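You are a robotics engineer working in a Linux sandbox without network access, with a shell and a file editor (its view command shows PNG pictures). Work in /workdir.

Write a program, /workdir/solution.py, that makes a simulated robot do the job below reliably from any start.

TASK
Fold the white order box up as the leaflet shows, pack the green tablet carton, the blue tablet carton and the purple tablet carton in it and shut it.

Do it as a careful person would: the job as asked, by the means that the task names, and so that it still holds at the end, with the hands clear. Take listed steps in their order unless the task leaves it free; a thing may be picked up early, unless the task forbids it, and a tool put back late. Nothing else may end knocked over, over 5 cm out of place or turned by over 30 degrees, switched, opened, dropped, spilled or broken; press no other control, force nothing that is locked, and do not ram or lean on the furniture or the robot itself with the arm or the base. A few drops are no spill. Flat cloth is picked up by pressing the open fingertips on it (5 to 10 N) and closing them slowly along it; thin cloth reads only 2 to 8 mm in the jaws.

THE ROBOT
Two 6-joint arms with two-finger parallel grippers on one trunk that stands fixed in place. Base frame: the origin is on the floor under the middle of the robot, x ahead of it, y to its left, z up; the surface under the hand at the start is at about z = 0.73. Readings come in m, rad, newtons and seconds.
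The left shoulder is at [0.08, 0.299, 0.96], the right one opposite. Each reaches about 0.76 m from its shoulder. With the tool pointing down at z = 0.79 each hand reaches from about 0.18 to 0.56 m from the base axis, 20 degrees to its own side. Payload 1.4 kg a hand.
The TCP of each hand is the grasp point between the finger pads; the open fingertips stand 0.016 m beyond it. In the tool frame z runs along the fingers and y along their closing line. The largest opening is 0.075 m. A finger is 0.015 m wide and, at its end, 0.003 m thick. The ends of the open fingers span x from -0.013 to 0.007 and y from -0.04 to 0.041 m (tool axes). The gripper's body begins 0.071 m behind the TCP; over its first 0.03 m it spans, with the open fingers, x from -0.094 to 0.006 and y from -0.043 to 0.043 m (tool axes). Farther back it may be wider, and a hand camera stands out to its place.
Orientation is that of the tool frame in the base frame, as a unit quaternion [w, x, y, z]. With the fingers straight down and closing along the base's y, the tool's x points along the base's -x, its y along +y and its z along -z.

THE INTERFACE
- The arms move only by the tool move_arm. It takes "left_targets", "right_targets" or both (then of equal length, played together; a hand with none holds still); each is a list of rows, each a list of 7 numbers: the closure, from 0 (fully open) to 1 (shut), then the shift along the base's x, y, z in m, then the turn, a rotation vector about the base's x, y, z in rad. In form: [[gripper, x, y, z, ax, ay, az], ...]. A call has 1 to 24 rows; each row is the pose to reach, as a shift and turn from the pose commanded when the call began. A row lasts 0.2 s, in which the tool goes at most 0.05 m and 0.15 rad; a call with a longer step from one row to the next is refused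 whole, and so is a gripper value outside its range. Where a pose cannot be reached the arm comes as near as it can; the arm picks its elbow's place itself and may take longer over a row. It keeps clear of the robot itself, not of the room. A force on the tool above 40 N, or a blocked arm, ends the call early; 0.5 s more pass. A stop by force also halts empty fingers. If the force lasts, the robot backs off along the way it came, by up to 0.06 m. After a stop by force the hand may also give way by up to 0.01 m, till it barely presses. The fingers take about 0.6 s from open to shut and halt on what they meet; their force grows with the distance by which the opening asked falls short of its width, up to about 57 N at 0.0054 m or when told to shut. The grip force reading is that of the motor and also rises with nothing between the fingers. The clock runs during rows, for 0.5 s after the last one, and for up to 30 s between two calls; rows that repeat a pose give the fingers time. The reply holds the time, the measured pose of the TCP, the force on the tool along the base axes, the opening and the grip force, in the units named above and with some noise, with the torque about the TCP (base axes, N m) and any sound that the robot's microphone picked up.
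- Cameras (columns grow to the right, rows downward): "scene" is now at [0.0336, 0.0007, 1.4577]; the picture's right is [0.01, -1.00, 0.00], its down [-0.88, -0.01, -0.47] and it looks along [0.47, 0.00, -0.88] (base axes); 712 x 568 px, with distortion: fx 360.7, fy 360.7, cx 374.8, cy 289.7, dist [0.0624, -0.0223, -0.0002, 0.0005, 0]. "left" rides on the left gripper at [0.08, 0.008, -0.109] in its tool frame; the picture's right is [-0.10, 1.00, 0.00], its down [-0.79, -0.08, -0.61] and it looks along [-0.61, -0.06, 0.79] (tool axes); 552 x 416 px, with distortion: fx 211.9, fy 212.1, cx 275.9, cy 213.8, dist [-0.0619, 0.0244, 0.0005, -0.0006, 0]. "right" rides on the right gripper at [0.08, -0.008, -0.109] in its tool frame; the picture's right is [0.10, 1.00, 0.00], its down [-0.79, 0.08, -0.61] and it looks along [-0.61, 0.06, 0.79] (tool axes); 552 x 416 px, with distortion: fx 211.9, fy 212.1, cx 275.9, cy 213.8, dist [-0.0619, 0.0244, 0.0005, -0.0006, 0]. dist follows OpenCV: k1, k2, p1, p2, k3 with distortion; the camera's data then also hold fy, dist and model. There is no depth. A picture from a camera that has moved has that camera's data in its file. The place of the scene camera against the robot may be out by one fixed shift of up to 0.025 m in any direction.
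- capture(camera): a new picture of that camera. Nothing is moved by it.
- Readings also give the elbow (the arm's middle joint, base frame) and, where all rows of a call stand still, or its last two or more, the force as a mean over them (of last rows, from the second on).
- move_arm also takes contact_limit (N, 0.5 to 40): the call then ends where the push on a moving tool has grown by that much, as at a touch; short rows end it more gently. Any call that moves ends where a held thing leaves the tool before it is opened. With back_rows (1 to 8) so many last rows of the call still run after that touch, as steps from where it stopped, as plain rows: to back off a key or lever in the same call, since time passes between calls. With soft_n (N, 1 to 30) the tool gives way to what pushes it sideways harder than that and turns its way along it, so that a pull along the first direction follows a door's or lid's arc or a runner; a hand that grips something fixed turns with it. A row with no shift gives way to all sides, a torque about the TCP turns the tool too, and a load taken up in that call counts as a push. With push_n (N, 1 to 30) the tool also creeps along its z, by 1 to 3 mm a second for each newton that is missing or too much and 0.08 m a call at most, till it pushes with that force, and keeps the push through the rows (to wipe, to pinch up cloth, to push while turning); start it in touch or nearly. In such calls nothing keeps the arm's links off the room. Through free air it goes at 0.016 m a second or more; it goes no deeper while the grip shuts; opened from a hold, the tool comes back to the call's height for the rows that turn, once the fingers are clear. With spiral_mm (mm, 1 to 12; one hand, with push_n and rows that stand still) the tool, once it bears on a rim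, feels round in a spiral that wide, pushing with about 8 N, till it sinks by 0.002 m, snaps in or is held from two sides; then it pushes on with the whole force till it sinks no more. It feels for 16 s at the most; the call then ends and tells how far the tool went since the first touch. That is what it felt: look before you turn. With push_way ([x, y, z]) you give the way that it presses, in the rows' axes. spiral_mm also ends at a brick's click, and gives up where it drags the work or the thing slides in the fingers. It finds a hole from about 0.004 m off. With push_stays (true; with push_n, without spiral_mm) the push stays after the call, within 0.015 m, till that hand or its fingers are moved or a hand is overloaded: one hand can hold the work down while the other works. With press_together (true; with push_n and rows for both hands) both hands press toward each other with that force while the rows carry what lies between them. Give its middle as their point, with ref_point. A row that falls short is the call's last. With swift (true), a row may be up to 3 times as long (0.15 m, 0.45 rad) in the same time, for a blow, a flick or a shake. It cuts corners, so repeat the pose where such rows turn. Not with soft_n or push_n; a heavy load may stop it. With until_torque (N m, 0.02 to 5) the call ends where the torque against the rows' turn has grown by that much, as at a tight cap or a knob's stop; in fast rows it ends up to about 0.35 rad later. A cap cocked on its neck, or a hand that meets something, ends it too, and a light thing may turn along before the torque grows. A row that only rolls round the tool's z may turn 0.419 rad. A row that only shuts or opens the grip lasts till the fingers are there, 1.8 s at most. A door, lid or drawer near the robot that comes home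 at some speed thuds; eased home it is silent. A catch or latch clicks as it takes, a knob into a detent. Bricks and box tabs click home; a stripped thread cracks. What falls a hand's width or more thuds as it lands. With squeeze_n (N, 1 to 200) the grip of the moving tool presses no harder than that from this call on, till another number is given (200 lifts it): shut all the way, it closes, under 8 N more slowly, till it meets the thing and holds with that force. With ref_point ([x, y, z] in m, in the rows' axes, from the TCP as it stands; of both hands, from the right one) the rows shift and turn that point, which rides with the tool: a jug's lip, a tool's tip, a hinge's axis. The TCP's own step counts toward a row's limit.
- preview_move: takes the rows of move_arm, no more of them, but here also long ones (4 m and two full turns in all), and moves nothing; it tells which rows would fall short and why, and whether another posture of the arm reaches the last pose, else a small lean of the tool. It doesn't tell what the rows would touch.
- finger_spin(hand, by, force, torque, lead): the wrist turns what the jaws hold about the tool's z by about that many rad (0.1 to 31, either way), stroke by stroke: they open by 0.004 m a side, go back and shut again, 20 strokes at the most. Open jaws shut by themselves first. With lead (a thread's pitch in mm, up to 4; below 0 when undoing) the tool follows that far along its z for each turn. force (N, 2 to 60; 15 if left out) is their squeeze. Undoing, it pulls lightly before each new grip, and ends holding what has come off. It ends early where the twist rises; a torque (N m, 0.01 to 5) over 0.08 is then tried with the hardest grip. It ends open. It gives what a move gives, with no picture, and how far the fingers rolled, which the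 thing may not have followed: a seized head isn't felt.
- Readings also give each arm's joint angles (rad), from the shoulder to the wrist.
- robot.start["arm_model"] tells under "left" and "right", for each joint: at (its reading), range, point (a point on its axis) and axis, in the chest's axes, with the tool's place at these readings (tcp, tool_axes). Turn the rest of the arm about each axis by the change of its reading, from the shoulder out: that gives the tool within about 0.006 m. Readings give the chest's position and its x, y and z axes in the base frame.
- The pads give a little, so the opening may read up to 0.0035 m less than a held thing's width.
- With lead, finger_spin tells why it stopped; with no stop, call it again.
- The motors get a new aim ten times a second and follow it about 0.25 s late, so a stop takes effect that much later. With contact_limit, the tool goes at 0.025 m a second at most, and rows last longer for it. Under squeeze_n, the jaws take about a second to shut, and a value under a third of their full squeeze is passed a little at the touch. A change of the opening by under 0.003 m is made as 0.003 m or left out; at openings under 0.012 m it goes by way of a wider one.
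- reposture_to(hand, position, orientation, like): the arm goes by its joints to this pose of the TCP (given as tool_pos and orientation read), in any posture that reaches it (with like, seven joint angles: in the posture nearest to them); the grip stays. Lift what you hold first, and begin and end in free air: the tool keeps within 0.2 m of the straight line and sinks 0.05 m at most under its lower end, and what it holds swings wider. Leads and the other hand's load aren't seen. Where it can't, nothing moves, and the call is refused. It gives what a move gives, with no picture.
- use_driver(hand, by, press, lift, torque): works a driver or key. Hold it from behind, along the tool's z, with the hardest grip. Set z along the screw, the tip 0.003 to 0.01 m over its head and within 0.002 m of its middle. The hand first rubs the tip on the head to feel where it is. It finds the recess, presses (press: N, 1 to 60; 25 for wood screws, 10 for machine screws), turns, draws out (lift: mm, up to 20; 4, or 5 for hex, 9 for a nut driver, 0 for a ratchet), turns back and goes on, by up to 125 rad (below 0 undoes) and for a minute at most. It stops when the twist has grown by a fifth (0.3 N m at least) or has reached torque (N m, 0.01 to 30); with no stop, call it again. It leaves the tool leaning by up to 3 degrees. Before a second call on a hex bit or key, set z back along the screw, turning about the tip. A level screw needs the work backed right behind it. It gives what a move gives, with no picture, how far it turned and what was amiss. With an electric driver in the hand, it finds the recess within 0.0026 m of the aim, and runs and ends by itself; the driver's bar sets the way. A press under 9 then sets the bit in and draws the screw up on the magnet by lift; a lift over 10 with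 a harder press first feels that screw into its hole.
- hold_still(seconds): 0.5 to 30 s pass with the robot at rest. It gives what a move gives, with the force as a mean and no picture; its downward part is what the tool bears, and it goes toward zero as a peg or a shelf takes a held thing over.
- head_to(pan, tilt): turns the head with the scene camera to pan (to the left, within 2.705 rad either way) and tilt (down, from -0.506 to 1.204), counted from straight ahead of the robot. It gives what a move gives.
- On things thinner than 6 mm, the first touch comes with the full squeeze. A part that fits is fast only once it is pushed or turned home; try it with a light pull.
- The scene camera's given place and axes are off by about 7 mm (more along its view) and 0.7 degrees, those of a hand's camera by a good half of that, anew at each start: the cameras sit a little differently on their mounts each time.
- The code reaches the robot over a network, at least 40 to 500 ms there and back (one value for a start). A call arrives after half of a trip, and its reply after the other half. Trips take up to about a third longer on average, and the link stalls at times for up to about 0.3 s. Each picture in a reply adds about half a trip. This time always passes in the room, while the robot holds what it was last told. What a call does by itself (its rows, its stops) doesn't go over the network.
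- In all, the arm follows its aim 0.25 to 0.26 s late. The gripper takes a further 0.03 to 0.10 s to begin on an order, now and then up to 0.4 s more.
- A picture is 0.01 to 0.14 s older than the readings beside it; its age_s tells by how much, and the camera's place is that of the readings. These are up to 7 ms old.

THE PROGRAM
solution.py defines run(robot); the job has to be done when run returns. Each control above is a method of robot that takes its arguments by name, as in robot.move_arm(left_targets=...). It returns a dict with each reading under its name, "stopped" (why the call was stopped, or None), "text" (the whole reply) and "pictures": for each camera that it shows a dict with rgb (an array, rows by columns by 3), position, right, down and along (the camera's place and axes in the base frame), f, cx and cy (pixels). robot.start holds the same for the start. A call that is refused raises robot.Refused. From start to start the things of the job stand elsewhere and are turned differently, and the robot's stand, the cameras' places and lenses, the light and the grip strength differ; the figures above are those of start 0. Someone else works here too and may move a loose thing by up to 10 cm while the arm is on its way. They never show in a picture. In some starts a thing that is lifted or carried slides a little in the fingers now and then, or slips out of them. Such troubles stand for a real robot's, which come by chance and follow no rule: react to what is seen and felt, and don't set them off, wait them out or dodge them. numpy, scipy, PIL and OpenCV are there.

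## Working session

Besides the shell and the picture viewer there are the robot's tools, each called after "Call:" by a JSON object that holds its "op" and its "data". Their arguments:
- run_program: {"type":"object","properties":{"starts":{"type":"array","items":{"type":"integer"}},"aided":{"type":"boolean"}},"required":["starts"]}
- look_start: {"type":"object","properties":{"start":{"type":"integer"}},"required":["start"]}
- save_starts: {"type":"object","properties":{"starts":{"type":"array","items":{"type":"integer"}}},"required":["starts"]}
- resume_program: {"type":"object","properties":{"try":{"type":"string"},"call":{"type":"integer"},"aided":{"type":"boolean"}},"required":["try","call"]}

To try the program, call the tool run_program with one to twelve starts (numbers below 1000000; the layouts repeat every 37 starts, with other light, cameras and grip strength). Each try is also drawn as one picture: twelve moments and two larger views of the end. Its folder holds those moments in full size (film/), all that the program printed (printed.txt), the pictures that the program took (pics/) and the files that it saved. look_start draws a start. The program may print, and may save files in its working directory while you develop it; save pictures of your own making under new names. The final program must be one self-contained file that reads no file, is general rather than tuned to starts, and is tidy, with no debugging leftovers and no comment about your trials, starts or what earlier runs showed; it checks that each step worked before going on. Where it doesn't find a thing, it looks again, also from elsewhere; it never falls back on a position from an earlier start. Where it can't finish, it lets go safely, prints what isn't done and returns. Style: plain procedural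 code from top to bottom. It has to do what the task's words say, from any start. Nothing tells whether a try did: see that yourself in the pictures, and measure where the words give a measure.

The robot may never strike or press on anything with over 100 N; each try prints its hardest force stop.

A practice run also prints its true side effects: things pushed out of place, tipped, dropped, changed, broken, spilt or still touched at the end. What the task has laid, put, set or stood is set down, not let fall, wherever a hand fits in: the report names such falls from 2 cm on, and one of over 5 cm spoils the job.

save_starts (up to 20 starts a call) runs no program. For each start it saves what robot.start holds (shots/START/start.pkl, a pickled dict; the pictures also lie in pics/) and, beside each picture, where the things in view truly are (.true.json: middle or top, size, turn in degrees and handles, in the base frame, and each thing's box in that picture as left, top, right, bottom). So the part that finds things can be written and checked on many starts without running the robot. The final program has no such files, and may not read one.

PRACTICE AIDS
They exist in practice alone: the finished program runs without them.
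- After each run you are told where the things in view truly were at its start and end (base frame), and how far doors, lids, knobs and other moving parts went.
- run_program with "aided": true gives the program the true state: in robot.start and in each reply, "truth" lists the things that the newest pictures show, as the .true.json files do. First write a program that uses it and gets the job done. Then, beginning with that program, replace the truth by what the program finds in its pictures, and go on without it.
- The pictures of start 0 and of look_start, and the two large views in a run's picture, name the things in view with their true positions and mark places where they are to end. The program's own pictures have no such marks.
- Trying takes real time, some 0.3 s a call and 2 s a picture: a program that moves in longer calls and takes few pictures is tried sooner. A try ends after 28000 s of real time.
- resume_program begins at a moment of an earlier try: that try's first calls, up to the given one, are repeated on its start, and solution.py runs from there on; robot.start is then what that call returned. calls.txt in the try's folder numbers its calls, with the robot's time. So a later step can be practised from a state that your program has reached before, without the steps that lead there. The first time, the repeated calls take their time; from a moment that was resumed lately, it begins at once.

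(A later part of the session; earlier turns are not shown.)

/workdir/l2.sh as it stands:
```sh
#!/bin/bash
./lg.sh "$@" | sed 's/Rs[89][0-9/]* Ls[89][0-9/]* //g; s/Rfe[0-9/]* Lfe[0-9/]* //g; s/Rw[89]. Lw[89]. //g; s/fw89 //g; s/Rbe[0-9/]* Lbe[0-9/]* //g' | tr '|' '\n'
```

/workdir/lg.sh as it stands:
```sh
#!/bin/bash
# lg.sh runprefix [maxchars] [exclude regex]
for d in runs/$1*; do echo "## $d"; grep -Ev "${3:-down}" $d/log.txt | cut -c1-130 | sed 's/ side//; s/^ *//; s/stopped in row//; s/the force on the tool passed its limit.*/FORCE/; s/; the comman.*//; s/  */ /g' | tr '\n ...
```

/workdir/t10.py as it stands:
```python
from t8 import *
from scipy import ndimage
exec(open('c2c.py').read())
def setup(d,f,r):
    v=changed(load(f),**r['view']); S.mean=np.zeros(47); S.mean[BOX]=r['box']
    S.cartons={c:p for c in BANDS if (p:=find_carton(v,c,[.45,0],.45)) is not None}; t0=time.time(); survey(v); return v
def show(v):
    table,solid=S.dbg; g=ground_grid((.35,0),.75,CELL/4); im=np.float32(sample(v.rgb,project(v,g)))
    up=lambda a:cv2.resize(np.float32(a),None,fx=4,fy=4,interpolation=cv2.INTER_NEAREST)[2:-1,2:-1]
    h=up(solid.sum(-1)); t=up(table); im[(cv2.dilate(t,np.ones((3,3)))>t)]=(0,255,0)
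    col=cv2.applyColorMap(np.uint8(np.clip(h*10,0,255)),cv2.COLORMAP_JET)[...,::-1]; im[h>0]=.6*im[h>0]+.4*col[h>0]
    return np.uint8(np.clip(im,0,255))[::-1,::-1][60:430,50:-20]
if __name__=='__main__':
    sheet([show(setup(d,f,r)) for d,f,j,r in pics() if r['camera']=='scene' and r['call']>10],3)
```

View /workdir/pics/v1.png

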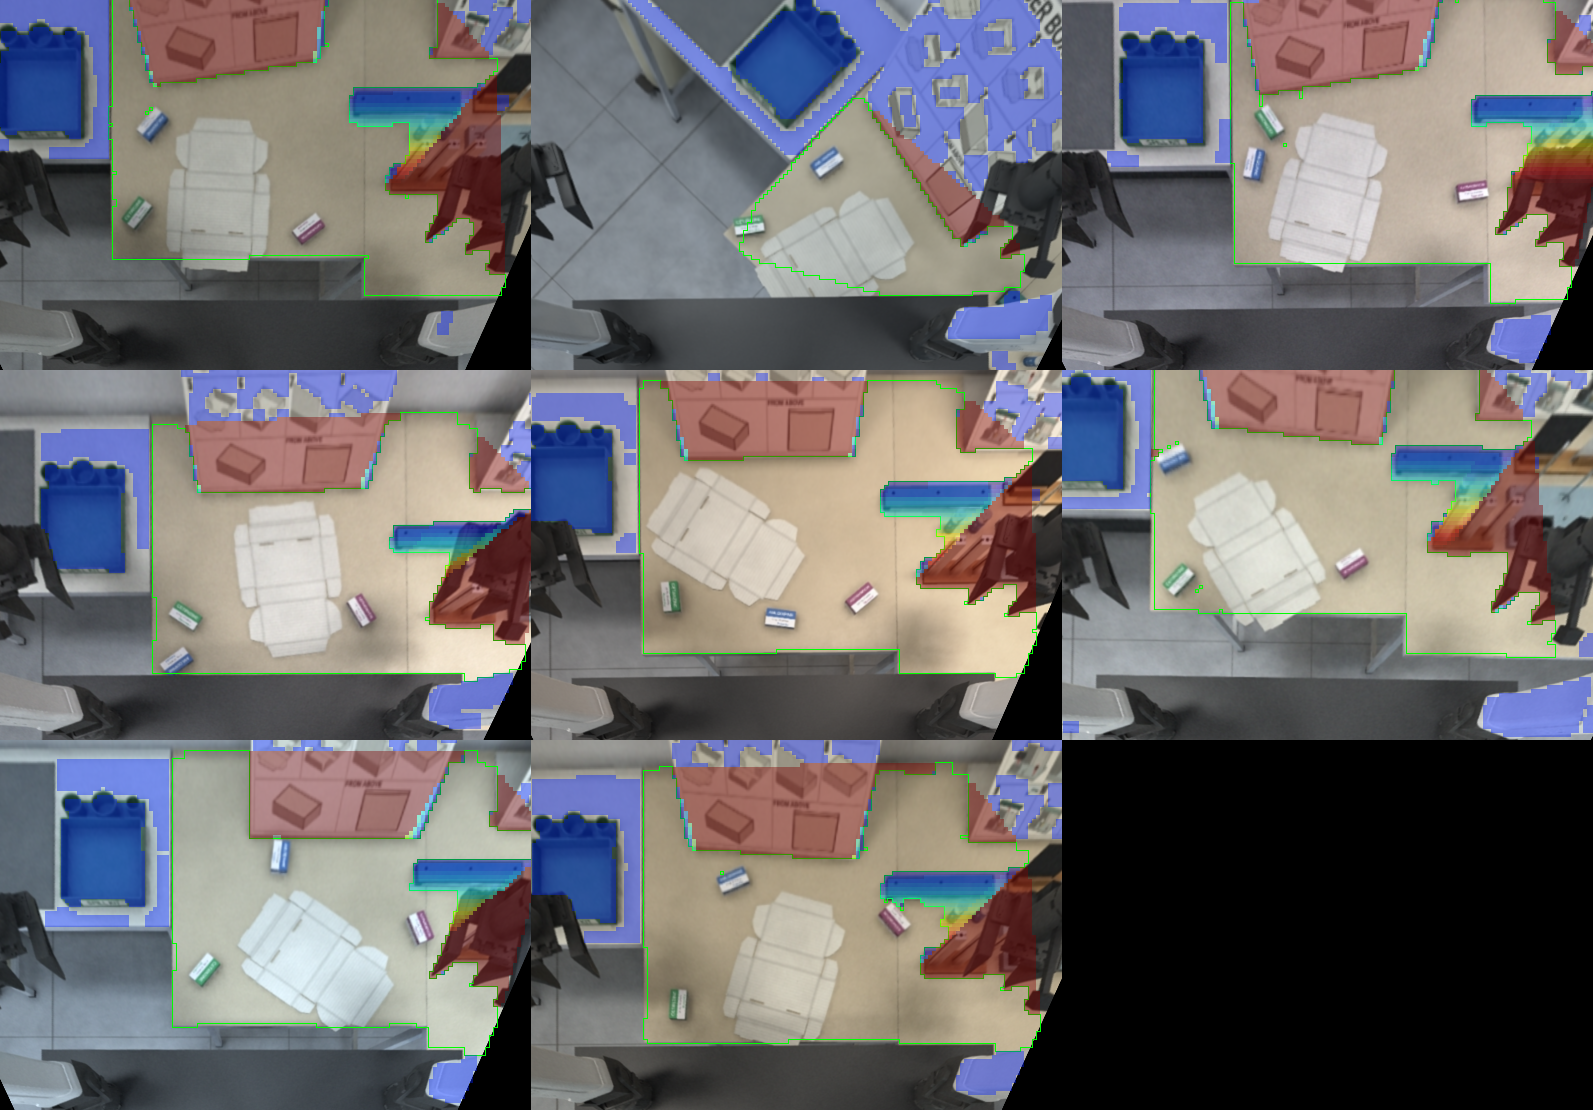

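```bash
cd /workdir
awk '/^def main/,0' runs/044_start4/solution.py | cut -c1-260; ./lg.sh 044 2500; ./lg.sh 043 1800; ./l2.sh 057 2600
```

```text
def main(tag):
    hand,side='left',1
    frame=front_frame(S.mean[BOX],side)
    def st(t): note(t,round(opening(hand),1),S.reply[hand+'_grasp_force'],fingertip(hand,frame,1).round(1),np.round(S.reply[hand+'_contact_force']),tangles())
    st('start')
    for r,z,jaws,f in ((4,8,33,-4),(4,4,38,-8),(4,3,38,-10)):
        go(hand,straddle(frame,r,z,0,jaws,1,(-2,f),0),step=.006); st('low')
    mark('low')
    for sq in (20,40,200):
        go(hand,*[straddle(frame,3,4,0,10,1,(-1,-2),0,10)]*3,squeeze_n=sq); wait(.6); st(sq)
    mark('pinched')
    if opening(hand)>11:
        for t in (5,10,0,-5,0):
            go(hand,straddle(frame,3,4,t,10,1,(-1,-2),0,10)); st(t)
    last=S.aim[hand]
    go(hand,*[raised(last,0,jaws=30)]*3); st('open')
    go(hand,raised(last,.06,jaws=30),raised(last,.06,jaws=OPEN)); st('up')
    look(hand)
    mark('up')
## runs/044_start4
start 27.4 3.1 [ 1. 20.3] [-0. 3. 8.] Rs90 Ls90 Rfe90 Lfe92 Rbe88 Lbe88 fw91 wt98 iw40|low 33.0 2.9 [ 1.3 12.5] [-3. 4. 4.] Rs90 Ls90 Rfe90 Lfe91 Rbe88 Lbe88 fw90 wt98 iw42|low 38.4 1.0 [1.9 1.8] [-2. 4. 6.] Rs90 Ls90 Rfe89 Lfe89 Rbe88 Lbe88 fw88 wt97 iw35|low 38.4 1.0 [2.2 1.6] [-0. 4. 9.] Rs90 Ls90 Rfe89 Lfe89 Rbe88 Lbe88 fw88 wt97 iw35|== MARK low call 404 t 616.3 [ 0.388 -0.006 -180.095] Rs90 Ls90 Rfe89 Lfe89 Rbe88 Lbe88 fw88 wt97 iw35|20 23.9 18.2 [3.4 2.4] [ 2. -2. -0.] Rs90 Ls90 Rfe90 Lfe90 Rbe88 Lbe88 fw88 wt97 iw60|40 8.5 37.0 [1.7 2.8] [1. 0. 1.] Rs88 Ls88 Rfe90 Lfe90 Rbe88 Lbe88 fw90 wt72 iw108|200 8.5 36.7 [1.7 2.8] [ 2. -0. 1.] Rs88 Ls88 Rfe90 Lfe90 Rbe88 Lbe88 fw90 wt72 iw108|== MARK pinched call 410 t 623.6 [ 0.388 -0.006 -180.095] Rs88 Ls88 Rfe90 Lfe90 Rbe88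 Lbe88 fw90 wt72 iw108|!! 411 624.8 ['heard: click, click']|open 29.5 0.0 [14. 3.2] [ 1. -1. -1.] Rs88 Ls88 Rfe90 Lfe90 Rbe88 Lbe88 fw89 wt82 iw97|up 75.0 0.1 [36.5 70.3] [ 1. 0. -1.] Rs88 Ls88 Rfe90 Lfe90 Rbe88 Lbe88 fw89 wt82 iw97|look 414 l q0.44 err [ 6. 2. -0.] Rs83/88 Ls85/88 Rfe77/90 Lfe91 Rbe89 Lbe89 fw28/89 wt58/82 iw23/97|== MARK up call 414 t 627.6 [ 0.388 -0.006 -180.095] Rs88 Ls88 Rfe90 Lfe90 Rbe88 Lbe88 fw89 wt82 iw97|END 627.6 Rs88 Ls88 Rfe90 Lfe90 Rbe88 Lbe88 fw89 wt82 iw97|
## runs/043_start4
start 14.6 10.0 [-0.1 29. ] [ 1. 5. 17.] Rs90 Ls90 Rfe90 Lfe90 Rbe88 Lbe88 fw91 wt99 iw54|low 19.6 5.4 [ 0.7 30.6] [-2. 4. -3.] Rs90 Ls90 Rfe90 Lfe90 Rbe88 Lbe88 fw90 wt97 iw41|low 23.9 1.8 [ 0.3 31. ] [-3. 4. 4.] Rs90 Ls90 Rfe92 Lfe92 Rbe88 Lbe88 fw91 wt95 iw31|low 27.4 2.4 [ 0.7 25.8] [-3. 4. 5.] Rs90 Ls90 Rfe90 Lfe92 Rbe88 Lbe88 fw91 wt96 iw34|low 27.4 2.9 [ 1.1 20.4] [1. 3. 6.] Rs90 Ls90 Rfe90 Lfe92 Rbe88 Lbe88 fw91 wt98 iw40|== MARK low call 401 t 613.5 [ 0.388 -0.006 -180.095] Rs90 Ls90 Rfe90 Lfe92 Rbe88 Lbe88 fw91 wt98 iw40|20 19.7 18.0 [ 2.8 17.8] [ 1. -0. 2.] Rs90 Ls90 Rfe90 Lfe90 Rbe88 Lbe88 fw90 wt98 iw57|40 18.6 35.6 [ 2.4 18. ] [1. 1. 0.] Rs90 Ls90 Rfe90 Lfe90 Rbe88 Lbe88 fw89 wt97 iw60|200 17.5 50.8 [ 2.2 17.8] [0. 1. 2.] Rs89 Ls89 Rfe90 Lfe90 Rbe88 Lbe88 fw89 wt92 iw68|== MARK pinched call 407 t 620.5 [ 0.388 -0.006 -180.095] Rs89 Ls89 Rfe90 Lfe90 Rbe88 Lbe88 fw89 wt92 iw68|open 29.5 0.9 [ 7.8 17.4] [ 1. -1. 1.] Rs89 Ls89 Rfe89 Lfe89 Rbe88 Lbe88 fw88 wt94 iw52|up 74.9 0.1 [36.1 77.9] [ 1. 0. -1.] Rs84 Ls83 Rfe82 Lfe88 Rbe88 Lbe88 fw52 wt76 iw35|look 411 l q0.45 err [6. 2. 1.] Rs83 Ls85 Rfe77/82 Lfe91 Rbe89 Lbe89 fw28/52 wt58/76 iw23/35|== MARK up call 411 t 624.5 [ 0.388 -0.006 -180.095] Rs84 Ls83 Rfe82 Lfe88 Rbe88 Lbe88 fw52 wt76 iw35|END 624.5 Rs84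 Ls83 Rfe82 Lfe88 Rbe88 Lbe88 fw52 wt76 iw35|
## runs/057_start4
17.]
look 562 r q0.88 err [8. 4. 0.] fw91 wt84 iw92 fl62/58
wing 2.5
bw71 lid-4 fl58 [0.366, -0.004, 0.731] 180.0 0 [21. 93.] [-12. 17.]
look 571 r q0.83 err [8. 4. 0.] fw91 wt84 iw92 bw33 lid0/-4 fl61/58
== MARK lifted call 571 t 855.7 [ 0.374 -0. -179.618] wt86 iw93 bw34 lid-4 Rw90 Lw89
bw91 lid33 fl54 [0.367, -0.001, 0.731] -179.0 0 [-70. 125.] [-15. 17.]
bw91 lid36 fl54 [0.367, -0.001, 0.731] -179.0 0 [-64. 114.] [-15. 17.]
== MARK over call 577 t 864.8 [ 0.374 -0. -179.618] wt86 iw93 bw91 lid36 f
out bw91 lid36 fl55 [0.367, 0.0, 0.731] -179.0 0 [-64. 114.] [-53. 54.]
stop fw90 bw91 lid36 fl55 [0.367, 0.0, 0.731] -179.0 0 [-64. 114.] [-53. 41.]
fw90 bw91 lid63 fl55 [0.367, 0.0, 0.731] -179.0 0 [-90. 79.] [-53. 40.]
== MARK ready call 584 t 871.5 [ 0.374 -0. -179.618] fw90 wt90 iw89 bw91 lid63 
151 75 64 fw90 bw86 lid72 fl60 [0.367, -0.001, 0.731] -179.0 0 [-82. 68.] [-53. 40.]
152 92 59 fw90 bw84 lid75 fl78 [0.367, -0.001, 0.731] -179.0 0 [-77. 65.] [-53. 40.]
156 104 54 fw90 bw85 lid79 fl94 [0.367, -0.001, 0.731] -179.0 0 [-76. 58.] [-53. 40.]
162 104 54 fw90 bw86 lid83 fl93 [0.367, -0.001, 0.731] -179.0 0 [-78. 52.] [-53. 40.]
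169 102 54 fw90 bw86 lid87 fl95 [0.367, -0.001, 0.731] -179.0 0 [-78. 47.] [-53. 40.]
== MARK in call 594 t 877.4 [ 0.374 -0. -179.618] fw90 wt91 iw88 bw86 lid87 fl9
fw90 bw91 lid93 fl85 [0.367, -0.001, 0.731] -179.0 0 [-75. 53.] [-53. 40.]
away bw91 lid93 fl85 [0.367, -0.001, 0.731] -179.0 0 [-75. 53.] [-79. 76.]
bw91 lid93 fl85 [0.367, -0.001, 0.731] -179.0 0 [-75. 52.] [-80. 75.]
bw91 lid93 fl85 [0.367, 0.0, 0.731] -179.0 0 [-75. 52.] [-80. 76.]
== MARK pressed call 602 t 883.0 [ 0.374 -0. -179.618] wt95 iw86 bw91 lid93 Rw88 Lw8
bw91 lid93 fl85 [0.367, 0.001, 0.731] -179.0 0 [-77. 54.] [-80. 76.]
bw87 lid96 fl82 [0.37, 0.013, 0.731] -179.0 0 [-91. 123.] [-80. 76.]
bw87 lid96 fl82 [0.37, 0.013, 0.731] -179.0 0 [-89. 124.] [-80. 77.]
bw87 lid96 fl82 [0.37, 0.013, 0.731] -179.0 0 [321. 177.] [-381. 180.]
END 912.8 wt95 iw86 bw87 lid96 fl82
```

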